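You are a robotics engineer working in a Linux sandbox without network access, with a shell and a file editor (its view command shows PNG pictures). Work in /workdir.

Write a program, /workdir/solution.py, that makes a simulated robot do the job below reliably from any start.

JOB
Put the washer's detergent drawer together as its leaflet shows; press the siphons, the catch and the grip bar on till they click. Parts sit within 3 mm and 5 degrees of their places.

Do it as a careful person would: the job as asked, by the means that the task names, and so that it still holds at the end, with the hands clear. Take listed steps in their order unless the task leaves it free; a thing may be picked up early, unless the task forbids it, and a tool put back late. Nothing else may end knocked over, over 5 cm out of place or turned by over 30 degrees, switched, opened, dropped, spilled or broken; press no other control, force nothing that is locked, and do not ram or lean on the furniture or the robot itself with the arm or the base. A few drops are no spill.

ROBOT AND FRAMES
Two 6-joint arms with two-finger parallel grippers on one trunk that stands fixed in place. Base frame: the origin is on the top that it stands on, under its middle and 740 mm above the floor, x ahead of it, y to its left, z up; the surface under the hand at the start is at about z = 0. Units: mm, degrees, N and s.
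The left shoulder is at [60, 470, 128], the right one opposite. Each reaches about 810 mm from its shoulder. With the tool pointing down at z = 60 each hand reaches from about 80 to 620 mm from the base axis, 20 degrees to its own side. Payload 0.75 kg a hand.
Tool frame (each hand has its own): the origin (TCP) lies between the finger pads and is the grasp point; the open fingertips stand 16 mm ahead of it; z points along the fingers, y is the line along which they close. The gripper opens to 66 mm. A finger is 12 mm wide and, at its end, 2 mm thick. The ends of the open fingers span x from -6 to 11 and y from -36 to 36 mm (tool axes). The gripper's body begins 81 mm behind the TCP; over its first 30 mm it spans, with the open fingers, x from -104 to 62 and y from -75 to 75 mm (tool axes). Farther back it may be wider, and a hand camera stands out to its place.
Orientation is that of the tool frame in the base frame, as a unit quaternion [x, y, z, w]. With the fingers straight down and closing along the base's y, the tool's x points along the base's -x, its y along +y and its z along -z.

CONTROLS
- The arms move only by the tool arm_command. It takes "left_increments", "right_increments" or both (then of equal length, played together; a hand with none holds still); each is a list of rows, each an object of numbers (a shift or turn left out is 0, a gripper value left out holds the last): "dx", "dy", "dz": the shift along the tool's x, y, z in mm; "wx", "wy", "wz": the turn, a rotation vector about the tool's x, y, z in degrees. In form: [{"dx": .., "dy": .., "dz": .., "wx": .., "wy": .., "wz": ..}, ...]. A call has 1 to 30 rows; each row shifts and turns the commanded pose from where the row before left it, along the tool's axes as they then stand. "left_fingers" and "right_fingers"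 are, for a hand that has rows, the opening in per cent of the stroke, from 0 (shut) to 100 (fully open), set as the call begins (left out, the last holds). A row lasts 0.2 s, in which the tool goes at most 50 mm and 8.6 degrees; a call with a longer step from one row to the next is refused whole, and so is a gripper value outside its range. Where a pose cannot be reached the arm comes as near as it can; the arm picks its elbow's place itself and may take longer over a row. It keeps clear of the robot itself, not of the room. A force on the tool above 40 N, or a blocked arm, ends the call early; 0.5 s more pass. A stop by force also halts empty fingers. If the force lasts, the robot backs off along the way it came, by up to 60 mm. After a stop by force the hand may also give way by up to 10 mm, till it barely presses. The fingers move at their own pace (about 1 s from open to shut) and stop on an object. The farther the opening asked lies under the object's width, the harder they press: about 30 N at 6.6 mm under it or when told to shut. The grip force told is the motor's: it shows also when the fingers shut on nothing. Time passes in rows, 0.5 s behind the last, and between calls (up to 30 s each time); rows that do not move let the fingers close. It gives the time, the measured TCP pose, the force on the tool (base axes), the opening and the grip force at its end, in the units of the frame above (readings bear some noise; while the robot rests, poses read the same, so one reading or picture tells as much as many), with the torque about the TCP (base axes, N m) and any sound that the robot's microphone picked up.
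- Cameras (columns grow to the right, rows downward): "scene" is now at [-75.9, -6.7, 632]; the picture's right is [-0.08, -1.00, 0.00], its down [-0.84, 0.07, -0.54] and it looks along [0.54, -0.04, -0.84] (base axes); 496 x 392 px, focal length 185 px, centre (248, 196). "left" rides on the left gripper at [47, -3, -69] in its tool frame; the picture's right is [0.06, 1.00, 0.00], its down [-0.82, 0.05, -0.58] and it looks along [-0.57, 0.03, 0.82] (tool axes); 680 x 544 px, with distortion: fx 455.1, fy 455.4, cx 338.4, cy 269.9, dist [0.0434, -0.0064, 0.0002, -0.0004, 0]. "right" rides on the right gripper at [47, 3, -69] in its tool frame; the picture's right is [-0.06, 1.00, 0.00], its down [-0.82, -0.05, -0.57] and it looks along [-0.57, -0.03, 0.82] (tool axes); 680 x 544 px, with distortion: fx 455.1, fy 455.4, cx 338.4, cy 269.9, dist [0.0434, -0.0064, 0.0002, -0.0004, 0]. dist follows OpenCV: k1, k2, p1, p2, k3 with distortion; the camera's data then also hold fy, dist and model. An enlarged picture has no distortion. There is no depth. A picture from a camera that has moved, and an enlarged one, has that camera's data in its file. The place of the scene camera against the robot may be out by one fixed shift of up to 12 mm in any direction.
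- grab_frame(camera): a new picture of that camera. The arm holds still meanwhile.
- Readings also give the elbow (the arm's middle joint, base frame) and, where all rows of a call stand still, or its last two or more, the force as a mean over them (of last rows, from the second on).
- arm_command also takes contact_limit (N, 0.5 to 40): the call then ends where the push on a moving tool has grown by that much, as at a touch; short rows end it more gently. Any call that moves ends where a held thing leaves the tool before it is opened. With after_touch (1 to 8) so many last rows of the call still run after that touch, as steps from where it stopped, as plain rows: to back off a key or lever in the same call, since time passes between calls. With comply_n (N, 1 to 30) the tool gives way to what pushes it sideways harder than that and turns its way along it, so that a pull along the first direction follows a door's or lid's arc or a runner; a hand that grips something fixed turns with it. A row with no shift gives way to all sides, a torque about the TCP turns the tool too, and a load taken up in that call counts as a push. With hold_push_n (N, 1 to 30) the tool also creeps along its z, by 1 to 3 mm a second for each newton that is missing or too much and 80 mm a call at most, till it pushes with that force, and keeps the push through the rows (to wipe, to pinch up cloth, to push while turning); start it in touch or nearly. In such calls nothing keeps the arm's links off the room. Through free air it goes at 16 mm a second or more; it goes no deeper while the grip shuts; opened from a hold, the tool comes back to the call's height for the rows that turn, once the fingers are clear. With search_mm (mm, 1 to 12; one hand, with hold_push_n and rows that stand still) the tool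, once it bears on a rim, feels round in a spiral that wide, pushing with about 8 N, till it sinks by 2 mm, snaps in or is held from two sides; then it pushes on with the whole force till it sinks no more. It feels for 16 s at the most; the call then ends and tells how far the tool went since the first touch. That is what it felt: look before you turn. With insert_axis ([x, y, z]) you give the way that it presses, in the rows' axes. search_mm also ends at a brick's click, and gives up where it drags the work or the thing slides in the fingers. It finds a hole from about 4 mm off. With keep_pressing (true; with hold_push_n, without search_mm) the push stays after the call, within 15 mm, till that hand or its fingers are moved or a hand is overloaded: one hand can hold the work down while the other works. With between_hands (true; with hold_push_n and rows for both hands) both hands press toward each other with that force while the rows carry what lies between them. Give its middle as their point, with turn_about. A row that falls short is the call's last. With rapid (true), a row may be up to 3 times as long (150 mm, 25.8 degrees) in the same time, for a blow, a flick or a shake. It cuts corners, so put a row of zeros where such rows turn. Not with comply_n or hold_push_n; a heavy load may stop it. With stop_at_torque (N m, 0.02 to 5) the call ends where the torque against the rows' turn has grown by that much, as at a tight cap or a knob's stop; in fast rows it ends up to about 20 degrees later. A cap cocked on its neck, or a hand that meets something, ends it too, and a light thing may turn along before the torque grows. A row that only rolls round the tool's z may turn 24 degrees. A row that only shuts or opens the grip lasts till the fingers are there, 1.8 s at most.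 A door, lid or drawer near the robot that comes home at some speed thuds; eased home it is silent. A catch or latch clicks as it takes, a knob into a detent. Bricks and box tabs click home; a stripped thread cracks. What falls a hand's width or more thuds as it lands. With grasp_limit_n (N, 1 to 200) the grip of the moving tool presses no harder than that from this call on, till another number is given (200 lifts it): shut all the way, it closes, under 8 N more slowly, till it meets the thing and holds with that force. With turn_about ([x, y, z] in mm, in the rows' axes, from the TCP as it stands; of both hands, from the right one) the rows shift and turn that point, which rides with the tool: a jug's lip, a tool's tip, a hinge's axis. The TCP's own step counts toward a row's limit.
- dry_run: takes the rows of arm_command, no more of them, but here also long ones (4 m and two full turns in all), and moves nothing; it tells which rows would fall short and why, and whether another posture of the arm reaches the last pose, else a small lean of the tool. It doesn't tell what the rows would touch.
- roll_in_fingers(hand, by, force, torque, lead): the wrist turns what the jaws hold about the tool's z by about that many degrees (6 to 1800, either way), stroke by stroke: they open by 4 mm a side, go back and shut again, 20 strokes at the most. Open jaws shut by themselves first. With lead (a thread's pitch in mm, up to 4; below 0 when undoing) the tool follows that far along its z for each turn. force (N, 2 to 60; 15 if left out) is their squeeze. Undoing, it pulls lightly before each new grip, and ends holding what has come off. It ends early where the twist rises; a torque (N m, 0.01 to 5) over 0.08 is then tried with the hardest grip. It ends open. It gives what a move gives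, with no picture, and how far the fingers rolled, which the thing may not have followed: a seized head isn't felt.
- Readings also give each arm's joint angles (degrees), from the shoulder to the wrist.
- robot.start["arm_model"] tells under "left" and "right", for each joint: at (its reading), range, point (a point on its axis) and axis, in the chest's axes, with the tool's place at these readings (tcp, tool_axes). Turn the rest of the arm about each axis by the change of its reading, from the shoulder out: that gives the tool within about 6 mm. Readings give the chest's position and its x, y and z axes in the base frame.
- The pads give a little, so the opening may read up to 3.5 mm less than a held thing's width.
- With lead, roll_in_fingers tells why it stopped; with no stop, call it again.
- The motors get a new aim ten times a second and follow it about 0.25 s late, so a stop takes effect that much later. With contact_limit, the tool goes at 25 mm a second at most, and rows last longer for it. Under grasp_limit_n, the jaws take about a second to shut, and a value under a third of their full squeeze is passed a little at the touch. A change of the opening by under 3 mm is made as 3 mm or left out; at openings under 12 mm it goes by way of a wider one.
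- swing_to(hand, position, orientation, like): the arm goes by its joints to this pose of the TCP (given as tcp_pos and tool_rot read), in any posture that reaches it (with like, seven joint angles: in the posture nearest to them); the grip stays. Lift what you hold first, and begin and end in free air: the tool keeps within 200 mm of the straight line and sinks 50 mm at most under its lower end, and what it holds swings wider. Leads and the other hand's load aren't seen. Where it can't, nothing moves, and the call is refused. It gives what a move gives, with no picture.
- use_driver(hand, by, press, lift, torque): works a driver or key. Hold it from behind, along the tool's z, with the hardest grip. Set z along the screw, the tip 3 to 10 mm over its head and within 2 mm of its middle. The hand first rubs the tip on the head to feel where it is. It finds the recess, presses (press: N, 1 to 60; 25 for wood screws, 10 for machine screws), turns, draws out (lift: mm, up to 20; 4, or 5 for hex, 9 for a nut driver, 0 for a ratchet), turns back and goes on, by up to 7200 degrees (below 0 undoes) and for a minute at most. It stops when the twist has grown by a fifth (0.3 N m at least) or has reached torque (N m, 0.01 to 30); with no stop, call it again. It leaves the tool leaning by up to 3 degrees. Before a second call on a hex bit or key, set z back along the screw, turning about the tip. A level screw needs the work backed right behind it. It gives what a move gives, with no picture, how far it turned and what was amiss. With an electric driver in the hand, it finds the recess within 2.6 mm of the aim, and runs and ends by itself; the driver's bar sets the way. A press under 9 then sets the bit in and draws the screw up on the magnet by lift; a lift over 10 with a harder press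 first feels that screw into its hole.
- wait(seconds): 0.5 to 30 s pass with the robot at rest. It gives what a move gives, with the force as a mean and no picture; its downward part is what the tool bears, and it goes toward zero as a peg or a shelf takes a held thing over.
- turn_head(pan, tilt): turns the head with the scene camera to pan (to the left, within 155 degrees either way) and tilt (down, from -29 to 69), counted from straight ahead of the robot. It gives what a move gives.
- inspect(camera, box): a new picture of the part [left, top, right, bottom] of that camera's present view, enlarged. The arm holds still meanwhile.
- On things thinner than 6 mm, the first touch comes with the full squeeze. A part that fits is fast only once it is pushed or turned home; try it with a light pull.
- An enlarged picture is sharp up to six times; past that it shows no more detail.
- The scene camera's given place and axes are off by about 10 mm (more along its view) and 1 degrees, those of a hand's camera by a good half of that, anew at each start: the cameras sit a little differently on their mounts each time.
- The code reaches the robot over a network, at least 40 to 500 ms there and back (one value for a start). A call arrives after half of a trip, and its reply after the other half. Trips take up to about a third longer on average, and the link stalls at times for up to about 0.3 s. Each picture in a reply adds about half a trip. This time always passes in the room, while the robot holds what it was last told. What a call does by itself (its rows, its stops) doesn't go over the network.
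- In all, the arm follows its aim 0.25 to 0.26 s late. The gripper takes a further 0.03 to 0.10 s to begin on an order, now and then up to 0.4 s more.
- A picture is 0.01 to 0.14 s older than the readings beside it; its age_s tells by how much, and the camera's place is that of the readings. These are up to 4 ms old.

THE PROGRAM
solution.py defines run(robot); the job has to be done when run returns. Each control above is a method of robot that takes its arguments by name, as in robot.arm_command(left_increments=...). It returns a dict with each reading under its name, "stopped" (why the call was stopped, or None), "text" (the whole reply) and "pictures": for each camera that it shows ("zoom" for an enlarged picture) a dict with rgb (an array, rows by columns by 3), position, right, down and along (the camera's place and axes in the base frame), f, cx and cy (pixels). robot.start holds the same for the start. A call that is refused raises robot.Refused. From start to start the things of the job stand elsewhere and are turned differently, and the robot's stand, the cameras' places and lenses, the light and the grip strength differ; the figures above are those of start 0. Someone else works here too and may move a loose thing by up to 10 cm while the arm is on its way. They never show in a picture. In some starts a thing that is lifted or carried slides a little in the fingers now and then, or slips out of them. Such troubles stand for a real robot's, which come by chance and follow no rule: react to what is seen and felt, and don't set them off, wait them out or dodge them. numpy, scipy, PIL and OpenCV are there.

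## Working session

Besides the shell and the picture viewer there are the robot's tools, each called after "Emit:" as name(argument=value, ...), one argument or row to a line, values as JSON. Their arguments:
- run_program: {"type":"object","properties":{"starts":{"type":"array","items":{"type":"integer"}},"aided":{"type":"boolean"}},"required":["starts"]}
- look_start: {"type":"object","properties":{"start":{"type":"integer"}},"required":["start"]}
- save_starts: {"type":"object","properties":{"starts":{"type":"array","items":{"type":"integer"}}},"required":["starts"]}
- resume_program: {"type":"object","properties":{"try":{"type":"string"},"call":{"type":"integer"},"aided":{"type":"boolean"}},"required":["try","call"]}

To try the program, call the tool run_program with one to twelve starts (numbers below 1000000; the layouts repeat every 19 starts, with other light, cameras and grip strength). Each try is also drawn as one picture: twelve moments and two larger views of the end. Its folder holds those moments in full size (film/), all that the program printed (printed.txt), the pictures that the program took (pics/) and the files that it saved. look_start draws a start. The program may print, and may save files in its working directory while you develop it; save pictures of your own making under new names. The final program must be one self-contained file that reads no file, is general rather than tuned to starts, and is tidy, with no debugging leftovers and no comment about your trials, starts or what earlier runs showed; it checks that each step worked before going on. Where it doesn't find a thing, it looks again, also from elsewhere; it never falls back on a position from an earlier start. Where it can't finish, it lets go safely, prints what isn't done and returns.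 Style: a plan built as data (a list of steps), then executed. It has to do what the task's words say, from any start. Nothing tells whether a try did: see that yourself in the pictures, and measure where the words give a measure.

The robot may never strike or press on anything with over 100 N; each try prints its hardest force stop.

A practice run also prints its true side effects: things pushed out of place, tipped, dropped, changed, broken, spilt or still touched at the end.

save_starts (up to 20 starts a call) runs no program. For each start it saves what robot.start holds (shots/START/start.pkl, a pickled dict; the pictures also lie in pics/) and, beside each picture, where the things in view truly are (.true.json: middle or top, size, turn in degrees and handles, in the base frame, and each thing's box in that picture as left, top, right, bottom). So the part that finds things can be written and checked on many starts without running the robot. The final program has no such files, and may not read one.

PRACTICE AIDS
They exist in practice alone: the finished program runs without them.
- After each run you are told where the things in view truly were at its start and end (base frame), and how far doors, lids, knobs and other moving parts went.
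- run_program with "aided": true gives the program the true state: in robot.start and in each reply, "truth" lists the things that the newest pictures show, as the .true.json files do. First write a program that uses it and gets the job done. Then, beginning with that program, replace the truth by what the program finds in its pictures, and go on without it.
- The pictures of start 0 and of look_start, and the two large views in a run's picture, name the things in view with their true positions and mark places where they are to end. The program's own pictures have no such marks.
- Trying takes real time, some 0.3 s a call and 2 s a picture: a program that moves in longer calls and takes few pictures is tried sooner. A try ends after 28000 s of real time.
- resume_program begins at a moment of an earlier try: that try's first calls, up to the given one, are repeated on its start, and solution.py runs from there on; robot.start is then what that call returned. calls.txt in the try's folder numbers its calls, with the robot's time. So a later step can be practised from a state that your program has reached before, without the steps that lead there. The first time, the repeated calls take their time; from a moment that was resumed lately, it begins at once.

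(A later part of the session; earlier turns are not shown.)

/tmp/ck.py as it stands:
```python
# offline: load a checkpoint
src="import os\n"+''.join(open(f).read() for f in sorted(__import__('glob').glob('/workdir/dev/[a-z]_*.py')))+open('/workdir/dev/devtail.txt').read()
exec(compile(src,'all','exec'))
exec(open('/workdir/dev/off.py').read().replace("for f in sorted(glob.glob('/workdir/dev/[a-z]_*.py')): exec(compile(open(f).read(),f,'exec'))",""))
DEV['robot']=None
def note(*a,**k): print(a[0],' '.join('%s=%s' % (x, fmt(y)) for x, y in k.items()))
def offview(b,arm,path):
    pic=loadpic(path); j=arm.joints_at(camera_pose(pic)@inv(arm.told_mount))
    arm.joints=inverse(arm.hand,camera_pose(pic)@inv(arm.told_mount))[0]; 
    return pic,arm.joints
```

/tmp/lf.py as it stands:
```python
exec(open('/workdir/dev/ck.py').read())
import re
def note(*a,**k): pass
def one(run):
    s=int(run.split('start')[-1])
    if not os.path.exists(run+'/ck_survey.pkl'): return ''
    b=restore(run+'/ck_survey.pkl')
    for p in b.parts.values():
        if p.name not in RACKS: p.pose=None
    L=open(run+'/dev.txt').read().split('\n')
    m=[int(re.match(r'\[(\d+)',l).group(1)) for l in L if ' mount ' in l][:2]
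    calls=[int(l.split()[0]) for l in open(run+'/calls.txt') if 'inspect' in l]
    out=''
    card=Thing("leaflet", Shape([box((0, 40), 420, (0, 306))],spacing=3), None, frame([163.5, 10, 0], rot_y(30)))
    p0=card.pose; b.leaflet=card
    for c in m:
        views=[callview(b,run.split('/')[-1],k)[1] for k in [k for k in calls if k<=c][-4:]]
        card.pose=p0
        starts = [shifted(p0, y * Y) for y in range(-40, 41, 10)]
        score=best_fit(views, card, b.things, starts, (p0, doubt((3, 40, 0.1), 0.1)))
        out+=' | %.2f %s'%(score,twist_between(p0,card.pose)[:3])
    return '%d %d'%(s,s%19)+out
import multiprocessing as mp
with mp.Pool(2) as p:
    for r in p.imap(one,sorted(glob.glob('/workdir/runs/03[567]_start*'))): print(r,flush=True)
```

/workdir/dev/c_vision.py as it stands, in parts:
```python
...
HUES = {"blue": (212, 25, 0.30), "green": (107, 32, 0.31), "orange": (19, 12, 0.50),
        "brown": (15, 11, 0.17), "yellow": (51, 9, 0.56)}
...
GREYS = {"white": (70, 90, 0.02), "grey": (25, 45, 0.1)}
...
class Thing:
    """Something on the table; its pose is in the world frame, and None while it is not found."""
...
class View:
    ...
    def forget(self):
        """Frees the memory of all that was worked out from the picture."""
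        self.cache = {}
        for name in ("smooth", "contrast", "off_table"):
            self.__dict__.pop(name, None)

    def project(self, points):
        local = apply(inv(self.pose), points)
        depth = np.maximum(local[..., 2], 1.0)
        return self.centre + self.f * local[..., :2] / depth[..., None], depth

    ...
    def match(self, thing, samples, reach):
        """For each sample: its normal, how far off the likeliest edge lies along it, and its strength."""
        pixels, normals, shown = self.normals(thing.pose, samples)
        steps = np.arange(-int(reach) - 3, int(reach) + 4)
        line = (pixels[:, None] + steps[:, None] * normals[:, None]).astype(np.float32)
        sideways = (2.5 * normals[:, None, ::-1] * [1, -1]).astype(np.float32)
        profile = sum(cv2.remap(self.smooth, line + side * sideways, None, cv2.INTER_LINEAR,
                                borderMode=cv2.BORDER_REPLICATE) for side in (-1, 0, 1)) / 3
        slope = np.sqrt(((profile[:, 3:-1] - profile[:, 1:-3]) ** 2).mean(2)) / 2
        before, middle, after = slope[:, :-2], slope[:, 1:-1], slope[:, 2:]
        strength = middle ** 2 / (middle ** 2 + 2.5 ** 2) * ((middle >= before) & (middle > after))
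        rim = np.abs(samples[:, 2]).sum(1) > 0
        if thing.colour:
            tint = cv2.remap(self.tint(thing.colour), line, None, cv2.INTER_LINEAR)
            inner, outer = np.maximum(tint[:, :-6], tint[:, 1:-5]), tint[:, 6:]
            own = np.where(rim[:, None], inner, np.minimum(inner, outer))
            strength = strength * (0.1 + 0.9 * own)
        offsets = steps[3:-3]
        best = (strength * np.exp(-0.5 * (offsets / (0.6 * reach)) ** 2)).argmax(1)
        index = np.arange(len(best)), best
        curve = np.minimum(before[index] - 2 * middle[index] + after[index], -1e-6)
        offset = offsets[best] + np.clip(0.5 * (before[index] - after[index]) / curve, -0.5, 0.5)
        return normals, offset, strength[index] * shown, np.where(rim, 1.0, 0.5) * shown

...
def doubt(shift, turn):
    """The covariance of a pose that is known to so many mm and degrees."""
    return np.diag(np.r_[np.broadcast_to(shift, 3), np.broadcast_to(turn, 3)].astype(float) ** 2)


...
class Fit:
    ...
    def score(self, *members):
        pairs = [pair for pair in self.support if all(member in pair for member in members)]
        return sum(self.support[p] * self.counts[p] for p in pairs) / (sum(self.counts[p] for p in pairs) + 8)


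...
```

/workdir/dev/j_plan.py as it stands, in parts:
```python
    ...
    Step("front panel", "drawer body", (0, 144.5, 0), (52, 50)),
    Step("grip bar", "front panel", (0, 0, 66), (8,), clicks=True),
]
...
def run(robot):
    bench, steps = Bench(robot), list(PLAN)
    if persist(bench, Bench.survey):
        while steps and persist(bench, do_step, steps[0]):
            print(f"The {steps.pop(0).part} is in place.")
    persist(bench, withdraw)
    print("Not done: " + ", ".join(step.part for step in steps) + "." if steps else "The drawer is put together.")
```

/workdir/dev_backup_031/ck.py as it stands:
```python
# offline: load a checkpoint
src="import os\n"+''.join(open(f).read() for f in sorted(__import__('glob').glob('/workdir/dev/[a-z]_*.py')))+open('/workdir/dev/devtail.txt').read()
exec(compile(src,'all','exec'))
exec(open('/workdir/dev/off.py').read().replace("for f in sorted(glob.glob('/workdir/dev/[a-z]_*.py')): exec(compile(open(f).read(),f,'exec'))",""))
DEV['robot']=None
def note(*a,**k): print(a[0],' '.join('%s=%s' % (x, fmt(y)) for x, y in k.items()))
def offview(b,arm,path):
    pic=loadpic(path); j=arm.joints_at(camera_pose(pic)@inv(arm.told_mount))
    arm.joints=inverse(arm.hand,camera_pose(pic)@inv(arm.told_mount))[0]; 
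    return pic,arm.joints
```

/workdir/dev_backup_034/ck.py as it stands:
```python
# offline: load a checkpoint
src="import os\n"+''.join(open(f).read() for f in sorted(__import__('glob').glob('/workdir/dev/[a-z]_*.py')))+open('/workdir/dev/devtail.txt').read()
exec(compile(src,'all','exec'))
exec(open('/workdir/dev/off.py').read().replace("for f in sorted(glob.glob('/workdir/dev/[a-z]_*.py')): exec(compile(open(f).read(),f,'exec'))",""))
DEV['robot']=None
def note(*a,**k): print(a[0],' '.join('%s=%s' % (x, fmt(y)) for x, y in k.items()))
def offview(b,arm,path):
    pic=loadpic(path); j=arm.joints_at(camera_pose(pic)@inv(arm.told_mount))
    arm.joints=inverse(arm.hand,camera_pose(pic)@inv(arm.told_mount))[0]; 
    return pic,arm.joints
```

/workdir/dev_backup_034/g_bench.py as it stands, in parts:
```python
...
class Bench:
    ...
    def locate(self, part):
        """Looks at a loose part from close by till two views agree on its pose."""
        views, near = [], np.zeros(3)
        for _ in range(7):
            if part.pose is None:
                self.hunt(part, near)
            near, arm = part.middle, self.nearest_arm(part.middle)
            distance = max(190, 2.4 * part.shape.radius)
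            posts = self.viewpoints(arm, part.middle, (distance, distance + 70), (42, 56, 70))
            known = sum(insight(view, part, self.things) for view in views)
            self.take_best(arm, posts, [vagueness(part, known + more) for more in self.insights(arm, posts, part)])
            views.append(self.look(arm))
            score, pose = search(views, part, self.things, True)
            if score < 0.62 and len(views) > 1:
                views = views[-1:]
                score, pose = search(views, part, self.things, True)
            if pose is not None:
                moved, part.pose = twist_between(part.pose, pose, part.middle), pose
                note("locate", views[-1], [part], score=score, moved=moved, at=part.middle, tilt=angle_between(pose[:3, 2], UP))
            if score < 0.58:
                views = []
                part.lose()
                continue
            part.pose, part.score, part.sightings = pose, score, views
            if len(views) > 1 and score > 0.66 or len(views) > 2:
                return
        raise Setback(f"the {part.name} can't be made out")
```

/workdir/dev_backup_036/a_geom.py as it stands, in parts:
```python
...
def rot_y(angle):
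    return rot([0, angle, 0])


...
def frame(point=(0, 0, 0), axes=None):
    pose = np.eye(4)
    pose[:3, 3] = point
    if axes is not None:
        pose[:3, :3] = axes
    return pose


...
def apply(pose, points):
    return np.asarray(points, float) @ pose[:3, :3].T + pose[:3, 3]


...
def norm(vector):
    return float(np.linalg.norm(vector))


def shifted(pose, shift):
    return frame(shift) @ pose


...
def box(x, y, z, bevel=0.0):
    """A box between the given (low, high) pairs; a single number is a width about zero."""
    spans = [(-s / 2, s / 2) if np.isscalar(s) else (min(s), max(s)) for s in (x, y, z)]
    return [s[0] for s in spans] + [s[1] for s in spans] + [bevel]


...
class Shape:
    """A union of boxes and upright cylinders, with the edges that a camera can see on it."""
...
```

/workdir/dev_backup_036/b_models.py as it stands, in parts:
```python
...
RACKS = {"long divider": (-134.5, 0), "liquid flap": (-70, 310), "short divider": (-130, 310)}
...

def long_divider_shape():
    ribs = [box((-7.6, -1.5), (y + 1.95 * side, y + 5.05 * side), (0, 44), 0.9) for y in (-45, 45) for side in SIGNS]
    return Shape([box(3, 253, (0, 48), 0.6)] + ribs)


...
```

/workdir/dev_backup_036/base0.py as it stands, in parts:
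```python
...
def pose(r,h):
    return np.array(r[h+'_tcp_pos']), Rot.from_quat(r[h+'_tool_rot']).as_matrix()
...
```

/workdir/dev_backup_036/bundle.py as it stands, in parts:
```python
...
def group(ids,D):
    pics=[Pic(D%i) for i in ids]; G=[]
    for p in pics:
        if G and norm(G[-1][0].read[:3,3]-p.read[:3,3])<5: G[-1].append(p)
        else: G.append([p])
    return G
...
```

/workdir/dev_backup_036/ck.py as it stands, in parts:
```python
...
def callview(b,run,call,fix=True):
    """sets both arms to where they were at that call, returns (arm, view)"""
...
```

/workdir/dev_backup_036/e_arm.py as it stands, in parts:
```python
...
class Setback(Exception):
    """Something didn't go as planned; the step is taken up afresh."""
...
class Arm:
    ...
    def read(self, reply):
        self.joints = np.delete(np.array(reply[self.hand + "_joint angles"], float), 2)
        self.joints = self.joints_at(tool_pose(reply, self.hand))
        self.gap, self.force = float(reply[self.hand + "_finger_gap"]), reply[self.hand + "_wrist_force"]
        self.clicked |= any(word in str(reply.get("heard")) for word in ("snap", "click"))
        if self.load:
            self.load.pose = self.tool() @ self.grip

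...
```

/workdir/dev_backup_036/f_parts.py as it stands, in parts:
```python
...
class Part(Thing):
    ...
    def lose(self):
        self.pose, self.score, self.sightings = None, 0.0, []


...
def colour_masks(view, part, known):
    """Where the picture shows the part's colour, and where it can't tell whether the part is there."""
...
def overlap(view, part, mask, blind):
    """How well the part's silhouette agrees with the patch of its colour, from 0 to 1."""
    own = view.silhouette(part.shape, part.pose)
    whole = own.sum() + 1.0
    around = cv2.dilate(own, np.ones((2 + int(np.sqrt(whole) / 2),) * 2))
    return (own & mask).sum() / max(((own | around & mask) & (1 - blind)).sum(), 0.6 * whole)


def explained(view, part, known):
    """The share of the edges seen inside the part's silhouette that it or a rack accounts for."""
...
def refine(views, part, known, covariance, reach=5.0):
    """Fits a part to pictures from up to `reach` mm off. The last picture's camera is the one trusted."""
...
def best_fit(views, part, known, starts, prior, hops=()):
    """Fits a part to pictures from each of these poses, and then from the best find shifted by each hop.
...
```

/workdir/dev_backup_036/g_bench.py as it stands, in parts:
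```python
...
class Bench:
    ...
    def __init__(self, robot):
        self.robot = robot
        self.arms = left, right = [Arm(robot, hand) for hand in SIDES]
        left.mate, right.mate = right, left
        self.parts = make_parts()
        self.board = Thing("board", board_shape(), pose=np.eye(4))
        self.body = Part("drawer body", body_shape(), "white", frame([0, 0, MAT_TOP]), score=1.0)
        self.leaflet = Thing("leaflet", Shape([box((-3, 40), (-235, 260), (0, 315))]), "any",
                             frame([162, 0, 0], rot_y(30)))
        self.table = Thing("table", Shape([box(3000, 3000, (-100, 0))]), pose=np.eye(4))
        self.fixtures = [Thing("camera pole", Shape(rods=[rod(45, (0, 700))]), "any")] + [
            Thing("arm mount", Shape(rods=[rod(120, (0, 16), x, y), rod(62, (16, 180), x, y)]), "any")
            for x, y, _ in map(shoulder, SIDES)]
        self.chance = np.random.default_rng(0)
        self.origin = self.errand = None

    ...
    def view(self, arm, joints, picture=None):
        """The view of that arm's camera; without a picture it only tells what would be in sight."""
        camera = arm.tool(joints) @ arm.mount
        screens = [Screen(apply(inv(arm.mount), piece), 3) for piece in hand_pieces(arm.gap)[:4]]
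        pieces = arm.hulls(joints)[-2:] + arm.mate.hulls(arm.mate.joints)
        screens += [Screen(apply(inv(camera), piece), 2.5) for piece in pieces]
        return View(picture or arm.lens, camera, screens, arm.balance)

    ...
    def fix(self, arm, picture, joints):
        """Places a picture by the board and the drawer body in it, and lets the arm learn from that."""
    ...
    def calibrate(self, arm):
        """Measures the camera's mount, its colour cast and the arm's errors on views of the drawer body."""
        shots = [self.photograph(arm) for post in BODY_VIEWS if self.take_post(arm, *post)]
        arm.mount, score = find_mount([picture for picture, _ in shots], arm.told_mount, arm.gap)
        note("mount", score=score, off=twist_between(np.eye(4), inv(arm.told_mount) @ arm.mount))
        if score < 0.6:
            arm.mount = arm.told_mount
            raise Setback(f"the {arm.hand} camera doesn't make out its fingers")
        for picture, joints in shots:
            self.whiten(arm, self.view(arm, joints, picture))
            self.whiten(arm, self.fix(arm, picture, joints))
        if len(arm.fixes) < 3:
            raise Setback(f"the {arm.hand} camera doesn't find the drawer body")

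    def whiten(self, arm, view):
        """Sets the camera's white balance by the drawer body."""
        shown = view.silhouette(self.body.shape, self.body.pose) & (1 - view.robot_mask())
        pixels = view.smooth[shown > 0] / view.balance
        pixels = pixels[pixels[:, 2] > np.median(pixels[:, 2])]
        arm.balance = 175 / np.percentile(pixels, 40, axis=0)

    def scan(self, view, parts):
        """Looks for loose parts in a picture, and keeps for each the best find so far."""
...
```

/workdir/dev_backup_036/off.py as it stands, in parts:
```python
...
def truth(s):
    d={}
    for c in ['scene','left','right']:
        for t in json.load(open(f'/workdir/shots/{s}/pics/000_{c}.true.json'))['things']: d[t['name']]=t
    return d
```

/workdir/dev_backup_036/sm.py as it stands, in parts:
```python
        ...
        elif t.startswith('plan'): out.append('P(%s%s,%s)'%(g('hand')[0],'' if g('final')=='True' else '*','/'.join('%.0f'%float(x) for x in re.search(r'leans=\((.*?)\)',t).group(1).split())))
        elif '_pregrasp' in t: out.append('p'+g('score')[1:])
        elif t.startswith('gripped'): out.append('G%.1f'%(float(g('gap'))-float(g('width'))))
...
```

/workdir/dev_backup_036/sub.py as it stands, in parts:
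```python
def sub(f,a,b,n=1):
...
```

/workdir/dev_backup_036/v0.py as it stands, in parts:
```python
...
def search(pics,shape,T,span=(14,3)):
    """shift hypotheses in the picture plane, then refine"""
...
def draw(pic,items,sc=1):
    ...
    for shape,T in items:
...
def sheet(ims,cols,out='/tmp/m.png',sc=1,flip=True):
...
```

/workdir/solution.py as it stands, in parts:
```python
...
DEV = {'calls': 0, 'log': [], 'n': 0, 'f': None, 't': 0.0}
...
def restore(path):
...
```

```bash
cd /workdir; cp -r dev dev_backup_037; cat > /tmp/e.py <<'E'
exec(open('/workdir/dev/sub.py').read())
sub('g_bench.py','''        self.leaflet = Thing("leaflet", Shape([box((-3, 40), (-235, 260), (0, 315))]), "any",
                             frame([162, 0, 0], rot_y(30)))
''','''        self.leaflet = Thing("leaflet", leaflet_shape(), "any", frame([160, 10, 0], rot_y(30)))
''')
sub('g_bench.py','''        """Measures the camera's mount, its colour cast and the arm's errors on views of the drawer body."""
''','''        """Measures the camera's mount, its colour cast and the arm's errors on views of the drawer body,
        and finds the leaflet in them."""
''')
sub('g_bench.py','''        for picture, joints in shots:
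            self.whiten(arm, self.view(arm, joints, picture))
            self.whiten(arm, self.fix(arm, picture, joints))
        if len(arm.fixes) < 3:
            raise Setback(f"the {arm.hand} camera doesn't find the drawer body")
''','''        views = []
        for picture, joints in shots:
            self.whiten(arm, self.view(arm, joints, picture))
            views.append(self.fix(arm, picture, joints))
            self.whiten(arm, views[-1])
        if len(arm.fixes) < 3:
            raise Setback(f"the {arm.hand} camera doesn't find the drawer body")
        starts = [shifted(self.leaflet.pose, y * Y) for y in range(-40, 41, 10)]
        best_fit(views, self.leaflet, self.things, starts, (self.leaflet.pose, doubt((1, 40, 0.1), 0.1)))
        note("leaflet", at=self.leaflet.pose[:3, 3])
''')
sub('b_models.py','''def long_divider_shape():''','''def leaflet_shape():
    return Shape([box((0, 40), 420, (0, 306))], spacing=3.0)


def long_divider_shape():''')
sub('c_vision.py','''        if thing.colour:
            tint =''','''        if thing.colour in {*HUES, *GREYS}:
            tint =''')
E
cat dev/sub.py; python3 /tmp/e.py
sed -i 's/card=Thing.*/card=Thing("leaflet", leaflet_shape(), "any", frame([160, 10, 0], rot_y(30)))/; s/doubt((3, 40, 0.1)/doubt((1, 40, 0.1)/; s/03\[567\]/03[67]/' /tmp/lf.py; timeout 500 python3 /tmp/lf.py
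```

```text
def sub(f,a,b,n=1):
    f='/workdir/dev/'+f; s=open(f).read(); assert s.count(a)==n,(f,a,s.count(a)); open(f,'w').write(s.replace(a,b))
57 0 | 0.80 [ 0.1   0.07 -0.03] | 0.71 [-0.21 -0.3  -0.  ]
58 1 | 0.84 [-0.53 -0.48  0.04] | 0.82 [ 0.28  0.27 -0.01]
59 2 | 0.73 [-0.33 -0.14  0.  ] | 0.81 [-0.42  0.25  0.01]
60 3 | 0.90 [-1.09  0.27  0.07] | 0.81 [-0.09 -0.06 -0.04]
61 4 | 0.72 [-0.66  0.16  0.02] | 0.80 [ 0.28  0.13 -0.01]
62 5 | 0.85 [0.26 0.16 0.08] | 0.81 [-0.22  0.15  0.02]
63 6 | 0.84 [-0.3  -0.26  0.03] | 0.77 [-0.17 -0.21 -0.03]
64 7 | 0.82 [ 1.63 27.26 -0.05] | 0.84 [ 2.58 27.06 -0.11]
65 8 | 0.79 [-0.29 -0.02 -0.02] | 0.88 [ 6.74 -2.93 -0.11]
66 9 | 0.79 [-0.1  -0.22 -0.03] | 0.84 [-0.43 -0.42 -0.01]
67 10 | 0.77 [ 0.19 -0.75 -0.01] | 0.73 [-0.27 -0.11 -0.02]
68 11 | 0.80 [ 1.16 -1.3  -0.04] | 0.87 [-0.14 -0.09  0.02]
69 12 | 0.79 [ 0.35 -0.44 -0.01] | 0.87 [ 0.03 -0.27 -0.02]
70 13 | 0.70 [ 0.03 -0.25 -0.01] | 0.87 [ 0.12 -0.24 -0.07]
71 14 | 0.86 [-0.25  0.17  0.03] | 0.84 [0.57 0.07 0.04]
72 15 | 0.76 [ 0.16 -0.38 -0.01] | 0.83 [ 6.7   3.82 -0.06]
73 16 | 0.87 [-0.15 -0.02  0.06] | 0.86 [-0.14  0.55 -0.04]
74 17 | 0.69 [ 0.02 -0.49 -0.02] | 0.67 [-0.34 -0.2  -0.01]
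75 18 | 0.78 [ 6.77 -7.73  0.03] | 0.88 [ 6.79 -2.91 -0.1 ]
76 0 | 0.75 [-0.41  0.18  0.  ] | 0.78 [-0.04 -0.06 -0.02]
77 1 | 0.84 [-0.31 -0.04 -0.05] | 0.75 [ 0.15  0.11 -0.02]
78 2 | 0.88 [7.06 2.87 0.01] | 0.65 [ 0.02 -0.11 -0.01]
79 3 | 0.89 [ 0.35 -0.57 -0.03] | 0.89 [-0.59 -0.05 -0.08]
80 4 | 0.85 [ 0.2  -0.42 -0.02] | 0.79 [ 6.6   8.36 -0.05]
```

```bash
cd /workdir; sed -i 's/doubt((1, 40, 0.1), 0.1)/doubt((0.05, 40, 0.05), 0.02)/' /tmp/lf.py dev/g_bench.py; timeout 500 python3 /tmp/lf.py
```

```text
57 0 | 0.78 [ 0.01  0.15 -0.01] | 0.71 [-0.01 -0.28  0.01]
58 1 | 0.82 [-0.01 -0.62  0.01] | 0.81 [ 0.02  0.29 -0.01]
59 2 | 0.72 [-0.02 -0.22  0.01] | 0.80 [-0.01  0.34  0.  ]
60 3 | 0.86 [-0.1   0.04  0.06] | 0.81 [-0.  -0.1  0. ]
61 4 | 0.71 [-0.   -0.27  0.  ] | 0.79 [ 0.04  0.11 -0.02]
62 5 | 0.84 [ 0.01 -0.04 -0.01] | 0.81 [-0.01  0.1   0.01]
63 6 | 0.83 [-0.01 -0.38  0.  ] | 0.77 [-0.01 -0.16  0.01]
64 7 | 0.79 [ 0.02 28.08 -0.01] | 0.49 [ 0.04 27.9  -0.03]
65 8 | 0.79 [-0.02 -0.06  0.01] | 0.86 [-0.01 -0.34  0.01]
66 9 | 0.78 [-0.   -0.17  0.  ] | 0.84 [-0.05 -0.43  0.03]
67 10 | 0.77 [ 0.   -0.65 -0.  ] | 0.71 [-0.02 -0.1   0.01]
68 11 | 0.79 [ 0.01 -0.63 -0.01] | 0.87 [-0.01 -0.15  0.01]
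69 12 | 0.79 [ 0.   -0.21 -0.  ] | 0.87 [ 0.01 -0.31 -0.01]
70 13 | 0.70 [ 0.   -0.24 -0.  ] | 0.87 [ 0.02 -0.21 -0.01]
71 14 | 0.85 [-0.03  0.21  0.02] | 0.83 [ 0.05  0.3  -0.03]
72 15 | 0.76 [ 0.   -0.29 -0.  ] | 0.76 [ 0.01  0.62 -0.01]
73 16 | 0.87 [-0.02 -0.13  0.01] | 0.85 [ 0.02  0.26 -0.01]
74 17 | 0.69 [ 0.  -0.5 -0. ] | 0.68 [-0.02 -0.34  0.02]
75 18 | 0.79 [ 0.02 -0.62 -0.01] | 0.83 [-0.01 -0.13  0.  ]
76 0 | 0.74 [-0.   -0.05  0.  ] | 0.78 [-0.   -0.07  0.  ]
77 1 | 0.82 [-0.03 -0.12  0.02] | 0.75 [ 0.   -0.03 -0.  ]
78 2 | 0.88 [ 0.    0.13 -0.  ] | 0.65 [ 0.   -0.11 -0.  ]
79 3 | 0.88 [ 0.05 -0.45 -0.04] | 0.88 [-0.06 -0.13  0.04]
80 4 | 0.85 [ 0.03 -0.34 -0.02] | 0.77 [ 0.02  0.36 -0.01]
```

```bash
cd /workdir; cat > /tmp/sv.py <<'E'
exec(open('/workdir/dev/ck.py').read())
import re
def note(*a,**k): pass
def one(run):
    s=int(run.split('start')[-1])
    if not os.path.exists(run+'/ck_survey.pkl'): return ''
    b=restore(run+'/ck_survey.pkl'); c1=DEV['calls']
    old={n:(p.pose,p.score) for n,p in b.parts.items()}
    loose=[p for p in b.parts.values() if p.name not in RACKS]
    for p in loose: p.lose()
    b.leaflet=Thing("leaflet", leaflet_shape(), "any", frame([160, 37 if s%19==7 else 10, 0], rot_y(30)))
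    L=open(run+'/dev.txt').read().split('\n')
    m=[int(re.match(r'\[(\d+)',l).group(1)) for l in L if '_scan ' in l]
    m=[c for c in m if c<=c1]
    for c in m: b.scan(callview(b,run.split('/')[-1],c)[1],loose)
    T=truth(s%19); o=np.array(T['drawer body']['centre'])*[1,1,0]-[0,3.5,0]
    out=''
    for p in loose:
        t=T.get(p.name); 
        e=lambda pose:'none' if pose is None else '?' if t is None else '%.0f'%norm((apply(pose,p.shape.middle)-(np.array(t['centre'])-o))[:2])
        out+=' | %s %.2f/%.2f %s/%s'%(p.name[:1]+p.name.split()[-1][:3],old[p.name][1],p.score,e(old[p.name][0]),e(p.pose))
    return '%d %d'%(s,s%19)+out
import multiprocessing as mp
with mp.Pool(2) as p:
    for r in p.imap(one,sorted(glob.glob('/workdir/runs/03[67]_start*'))): print(r,flush=True)
E
timeout 570 python3 /tmp/sv.py
```

```text
57 0 | scup 0.84/0.84 0/0 | ssip 0.77/0.77 1/1 | bcup 0.81/0.81 1/1 | bsip 0.71/0.71 3/3 | rcat 0.85/0.85 0/0 | fpan 0.76/0.76 1/1 | gbar 0.71/0.69 1/2
58 1 | scup 0.88/0.88 1/1 | ssip 0.83/0.83 2/2 | bcup 0.80/0.80 1/1 | bsip 0.73/0.74 3/2 | rcat 0.86/0.86 1/1 | fpan 0.77/0.77 1/1 | gbar 0.66/0.66 1/1
59 2 | scup 0.84/0.84 1/1 | ssip 0.79/0.79 2/2 | bcup 0.82/0.81 1/1 | bsip 0.80/0.81 1/1 | rcat 0.81/0.81 2/1 | fpan 0.77/0.77 0/0 | gbar 0.00/0.00 none/none
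60 3 | scup 0.83/0.83 1/1 | ssip 0.73/0.73 1/1 | bcup 0.87/0.87 1/1 | bsip 0.79/0.79 2/2 | rcat 0.83/0.83 2/1 | fpan 0.81/0.80 3/3 | gbar 0.63/0.63 1/1
61 4 | scup 0.86/0.86 0/0 | ssip 0.78/0.78 0/0 | bcup 0.81/0.81 0/0 | bsip 0.72/0.72 1/1 | rcat 0.79/0.79 2/2 | fpan 0.75/0.75 1/1 | gbar 0.70/0.66 1/1
62 5 | scup 0.82/0.82 1/1 | ssip 0.80/0.80 1/1 | bcup 0.87/0.87 0/0 | bsip 0.80/0.81 0/0 | rcat 0.86/0.86 1/1 | fpan 0.85/0.85 1/1 | gbar 0.65/0.64 3/1
63 6 | scup 0.85/0.85 0/0 | ssip 0.76/0.76 1/1 | bcup 0.83/0.83 0/0 | bsip 0.82/0.82 0/0 | rcat 0.82/0.82 4/4 | fpan 0.78/0.78 1/1 | gbar 0.68/0.67 1/10
64 7 | scup 0.77/0.77 3/3 | ssip 0.80/0.80 1/1 | bcup 0.81/0.81 1/1 | bsip 0.80/0.80 2/2 | rcat 0.86/0.86 ?/? | fpan 0.80/0.80 0/0 | gbar 0.64/0.64 ?/?
65 8 | scup 0.82/0.82 1/1 | ssip 0.73/0.73 1/1 | bcup 0.83/0.83 0/0 | bsip 0.75/0.75 0/0 | rcat 0.79/0.79 ?/? | fpan 0.80/0.79 4/3 | gbar 0.59/0.59 1/1
66 9 | scup 0.85/0.85 1/1 | ssip 0.79/0.79 2/2 | bcup 0.83/0.83 1/1 | bsip 0.79/0.79 0/0 | rcat 0.81/0.81 1/1 | fpan 0.90/0.90 0/0 | gbar 0.75/0.73 ?/?
67 10 | scup 0.89/0.89 1/1 | ssip 0.77/0.77 2/2 | bcup 0.84/0.84 1/1 | bsip 0.71/0.71 3/3 | rcat 0.83/0.83 1/1 | fpan 0.81/0.81 0/0 | gbar 0.66/0.66 0/0
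68 11 | scup 0.83/0.83 0/0 | ssip 0.78/0.77 3/3 | bcup 0.81/0.82 1/2 | bsip 0.75/0.75 0/0 | rcat 0.84/0.84 1/1 | fpan 0.84/0.84 4/4 | gbar 0.68/0.68 1/1
69 12 | scup 0.87/0.86 1/1 | ssip 0.78/0.79 1/1 | bcup 0.82/0.82 1/1 | bsip 0.00/0.76 none/1 | rcat 0.86/0.86 1/1 | fpan 0.79/0.80 1/1 | gbar 0.65/0.65 1/1
70 13 | scup 0.85/0.85 0/0 | ssip 0.74/0.74 3/3 | bcup 0.84/0.84 1/1 | bsip 0.77/0.77 1/1 | rcat 0.79/0.79 1/1 | fpan 0.83/0.83 1/1 | gbar 0.59/0.61 0/2
71 14 | scup 0.87/0.87 1/1 | ssip 0.77/0.77 ?/? | bcup 0.79/0.79 1/1 | bsip 0.70/0.70 0/1 | rcat 0.81/0.80 0/1 | fpan 0.77/0.77 1/1 | gbar 0.00/0.67 none/3
72 15 | scup 0.80/0.80 0/0 | ssip 0.73/0.73 1/2 | bcup 0.86/0.85 1/1 | bsip 0.72/0.72 3/5 | rcat 0.84/0.85 1/1 | fpan 0.78/0.78 1/1 | gbar 0.71/0.71 1/1
73 16 | scup 0.83/0.83 1/1 | ssip 0.80/0.80 1/1 | bcup 0.82/0.82 1/1 | bsip 0.78/0.78 2/2 | rcat 0.85/0.86 2/2 | fpan 0.81/0.81 1/1 | gbar 0.63/0.63 1/1
74 17 | scup 0.82/0.81 1/1 | ssip 0.84/0.84 1/1 | bcup 0.84/0.84 1/1 | bsip 0.76/0.76 1/1 | rcat 0.85/0.85 1/1 | fpan 0.75/0.78 2/1 | gbar 0.00/0.00 none/none
75 18 | scup 0.88/0.89 0/0 | ssip 0.79/0.79 3/3 | bcup 0.82/0.82 1/1 | bsip 0.80/0.80 1/1 | rcat 0.81/0.81 ?/? | fpan 0.83/0.83 1/1 | gbar 0.70/0.70 2/2
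76 0 | scup 0.83/0.83 3/3 | ssip 0.73/0.73 1/1 | bcup 0.80/0.79 1/1 | bsip 0.76/0.76 2/2 | rcat 0.82/0.82 1/1 | fpan 0.73/0.74 1/1 | gbar 0.75/0.75 3/3
77 1 | scup 0.89/0.89 1/1 | ssip 0.86/0.85 2/2 | bcup 0.82/0.82 1/1 | bsip 0.73/0.74 2/2 | rcat 0.88/0.87 1/1 | fpan 0.79/0.79 1/1 | gbar 0.00/0.00 none/none
78 2 | scup 0.86/0.86 1/1 | ssip 0.77/0.77 2/2 | bcup 0.81/0.82 0/0 | bsip 0.82/0.81 1/1 | rcat 0.80/0.81 1/1 | fpan 0.75/0.74 1/1 | gbar 0.66/0.66 1/1
79 3 | scup 0.85/0.85 1/1 | ssip 0.75/0.75 1/0 | bcup 0.83/0.83 1/1 | bsip 0.79/0.79 2/2 | rcat 0.83/0.83 1/1 | fpan 0.82/0.82 1/1 | gbar 0.66/0.66 1/1
80 4 | scup 0.86/0.86 0/0 | ssip 0.79/0.79 0/0 | bcup 0.82/0.82 1/1 | bsip 0.71/0.71 2/2 | rcat 0.78/0.78 2/2 | fpan 0.74/0.73 1/1 | gbar 0.70/0.69 1/1
```

```bash
cd /workdir; cat > /tmp/bar.py <<'E'
exec(open('/workdir/dev/ck.py').read())
import re
def note(*a,**k): pass
def one(run):
    s=int(run.split('start')[-1])
    if not os.path.exists(run+'/ck_front_panel.pkl') or not glob.glob(run+'/ck_held_grip_bar*'): return []
    b=restore(run+'/ck_front_panel.pkl'); c1=DEV['calls']
    c2=min(int(f.split('_')[-1][:-4]) for f in glob.glob(run+'/ck_held_grip_bar*'))
    b.leaflet=Thing("leaflet", leaflet_shape(), "any", frame([160, 37 if s%19==7 else 10, 0], rot_y(30)))
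    L=open(run+'/dev.txt').read().split('\n')
    m=[int(re.match(r'\[(\d+)',l).group(1)) for l in L if '_locate ' in l or '_pregrasp ' in l]
    m=[c for c in m if c1<c<=c2]
    p=b.parts['grip bar']; out=[]
    for c in m:
        v=callview(b,run.split('/')[-1],c)[1]
        sc,pose=search([v],p,b.things,p.pose is not None)
        if pose is None: continue
        p.pose=pose
        mk=colour_masks(v,p,b.things)
        r=refine([v],p,b.things,doubt(1,1))
        px=v.project(apply(p.pose,p.shape.corners))[0]; mid=(px.min(0)+px.max(0))/2; h=int(np.ptp(px,axis=0).max()/2+25)
        cut=lambda im:cv2.resize(cv2.getRectSubPix(im,(2*h,2*h),tuple(map(float,mid))),(190,190),interpolation=cv2.INTER_AREA)
        t=(np.dstack([v.tint('brown')]*3)*255).astype(np.uint8)
        out.append((s,c,sc,overlap(v,p,*mk),explained(v,p,b.things),r.score(v),np.concatenate([cut(v.rgb),cut(draw(v,[p],1,b.things)),cut(t)],0)))
        v.forget()
    return out
import multiprocessing as mp
with mp.Pool(2) as p: R=sum(p.map(one,sorted(glob.glob('/workdir/runs/03[67]_start*')),1),[])
pickle.dump(R,open('/tmp/bar.pkl','wb'))
for r in R: print(r[0],r[1],'score %.2f overlap %.2f expl %.2f edges %.2f'%r[2:6])
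R.sort(key=lambda r:r[2])
sheet([r[6] for r in R[:16]],8,flip=False,labels=['%d %d %.2f'%r[:3] for r in R])
E
timeout 570 python3 /tmp/bar.py
```

```text
57 466 score 0.79 overlap 0.92 expl 0.40 edges 0.85
57 471 score 0.78 overlap 0.92 expl 0.31 edges 0.87
57 475 score 0.82 overlap 0.95 expl 0.57 edges 0.83
58 537 score 0.79 overlap 0.90 expl 0.52 edges 0.83
58 540 score 0.71 overlap 0.85 expl 0.37 edges 0.68
58 544 score 0.86 overlap 0.92 expl 0.91 edges 0.75
59 618 score 0.74 overlap 0.87 expl 0.37 edges 0.77
59 621 score 0.73 overlap 0.92 expl 0.20 edges 0.81
59 625 score 0.69 overlap 0.92 expl 0.16 edges 0.73
60 525 score 0.65 overlap 0.86 expl 0.38 edges 0.59
60 528 score 0.72 overlap 0.89 expl 0.21 edges 0.81
60 531 score 0.65 overlap 0.86 expl 0.19 edges 0.68
60 535 score 0.73 overlap 0.93 expl 0.26 edges 0.77
61 562 score 0.75 overlap 0.89 expl 0.32 edges 0.83
61 565 score 0.63 overlap 0.83 expl 0.50 edges 0.54
61 567 score 0.66 overlap 0.82 expl 0.44 edges 0.53
61 571 score 0.74 overlap 0.92 expl 0.23 edges 0.81
62 564 score 0.74 overlap 0.89 expl 0.63 edges 0.64
62 567 score 0.71 overlap 0.88 expl 0.20 edges 0.78
62 569 score 0.52 overlap 0.84 expl 0.22 edges 0.55
62 572 score 0.71 overlap 0.86 expl 0.31 edges 0.75
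62 576 score 0.80 overlap 0.96 expl 0.37 edges 0.74
63 506 score 0.72 overlap 0.88 expl 0.33 edges 0.77
63 509 score 0.76 overlap 0.90 expl 0.31 edges 0.85
63 513 score 0.82 overlap 0.98 expl 0.56 edges 0.81
64 524 score 0.63 overlap 0.88 expl 0.31 edges 0.66
64 527 score 0.71 overlap 0.88 expl 0.23 edges 0.79
64 531 score 0.74 overlap 0.93 expl 0.28 edges 0.88
65 519 score 0.73 overlap 0.87 expl 0.58 edges 0.64
65 523 score 0.73 overlap 0.88 expl 0.30 edges 0.78
65 527 score 0.66 overlap 0.91 expl 0.30 edges 0.68
66 519 score 0.73 overlap 0.91 expl 0.34 edges 0.74
66 522 score 0.71 overlap 0.79 expl 0.43 edges 0.79
66 526 score 0.73 overlap 0.92 expl 0.22 edges 0.79
67 588 score 0.67 overlap 0.88 expl 0.20 edges 0.72
67 591 score 0.73 overlap 0.90 expl 0.49 edges 0.68
67 596 score 0.77 overlap 0.89 expl 0.48 edges 0.80
67 599 score 0.77 overlap 0.83 expl 0.77 edges 0.70
67 602 score 0.77 overlap 0.90 expl 0.31 edges 0.87
67 605 score 0.74 overlap 0.92 expl 0.23 edges 0.79
68 478 score 0.73 overlap 0.88 expl 0.49 edges 0.77
68 481 score 0.78 overlap 0.90 expl 0.44 edges 0.84
68 485 score 0.86 overlap 0.93 expl 0.90 edges 0.77
69 1541 score 0.65 overlap 0.85 expl 0.30 edges 0.64
69 1544 score 0.63 overlap 0.89 expl 0.26 edges 0.50
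69 1546 score 0.67 overlap 0.89 expl 0.19 edges 0.77
69 1549 score 0.70 overlap 0.82 expl 0.46 edges 0.71
69 1552 score 0.53 overlap 0.83 expl 0.20 edges 0.48
69 1555 score 0.76 overlap 0.90 expl 0.36 edges 0.81
69 1558 score 0.55 overlap 0.86 expl 0.23 edges 0.75
69 1560 score 0.57 overlap 0.89 expl 0.19 edges 0.74
69 1565 score 0.79 overlap 0.91 expl 0.78 edges 0.69
70 535 score 0.55 overlap 0.83 expl 0.30 edges 0.49
70 539 score 0.63 overlap 0.86 expl 0.29 edges 0.75
70 542 score 0.75 overlap 0.91 expl 0.38 edges 0.80
70 545 score 0.81 overlap 0.95 expl 0.37 edges 0.80
71 568 score 0.78 overlap 0.90 expl 0.40 edges 0.84
71 571 score 0.69 overlap 0.92 expl 0.24 edges 0.71
71 575 score 0.75 overlap 0.90 expl 0.34 edges 0.81
73 694 score 0.67 overlap 0.86 expl 0.29 edges 0.68
73 697 score 0.71 overlap 0.88 expl 0.35 edges 0.60
73 699 score 0.71 overlap 0.87 expl 0.38 edges 0.61
73 702 score 0.69 overlap 0.94 expl 0.27 edges 0.59
76 705 score 0.79 overlap 0.92 expl 0.43 edges 0.81
76 710 score 0.79 overlap 0.93 expl 0.32 edges 0.88
76 714 score 0.92 overlap 0.96 expl 0.98 edges 0.84
```

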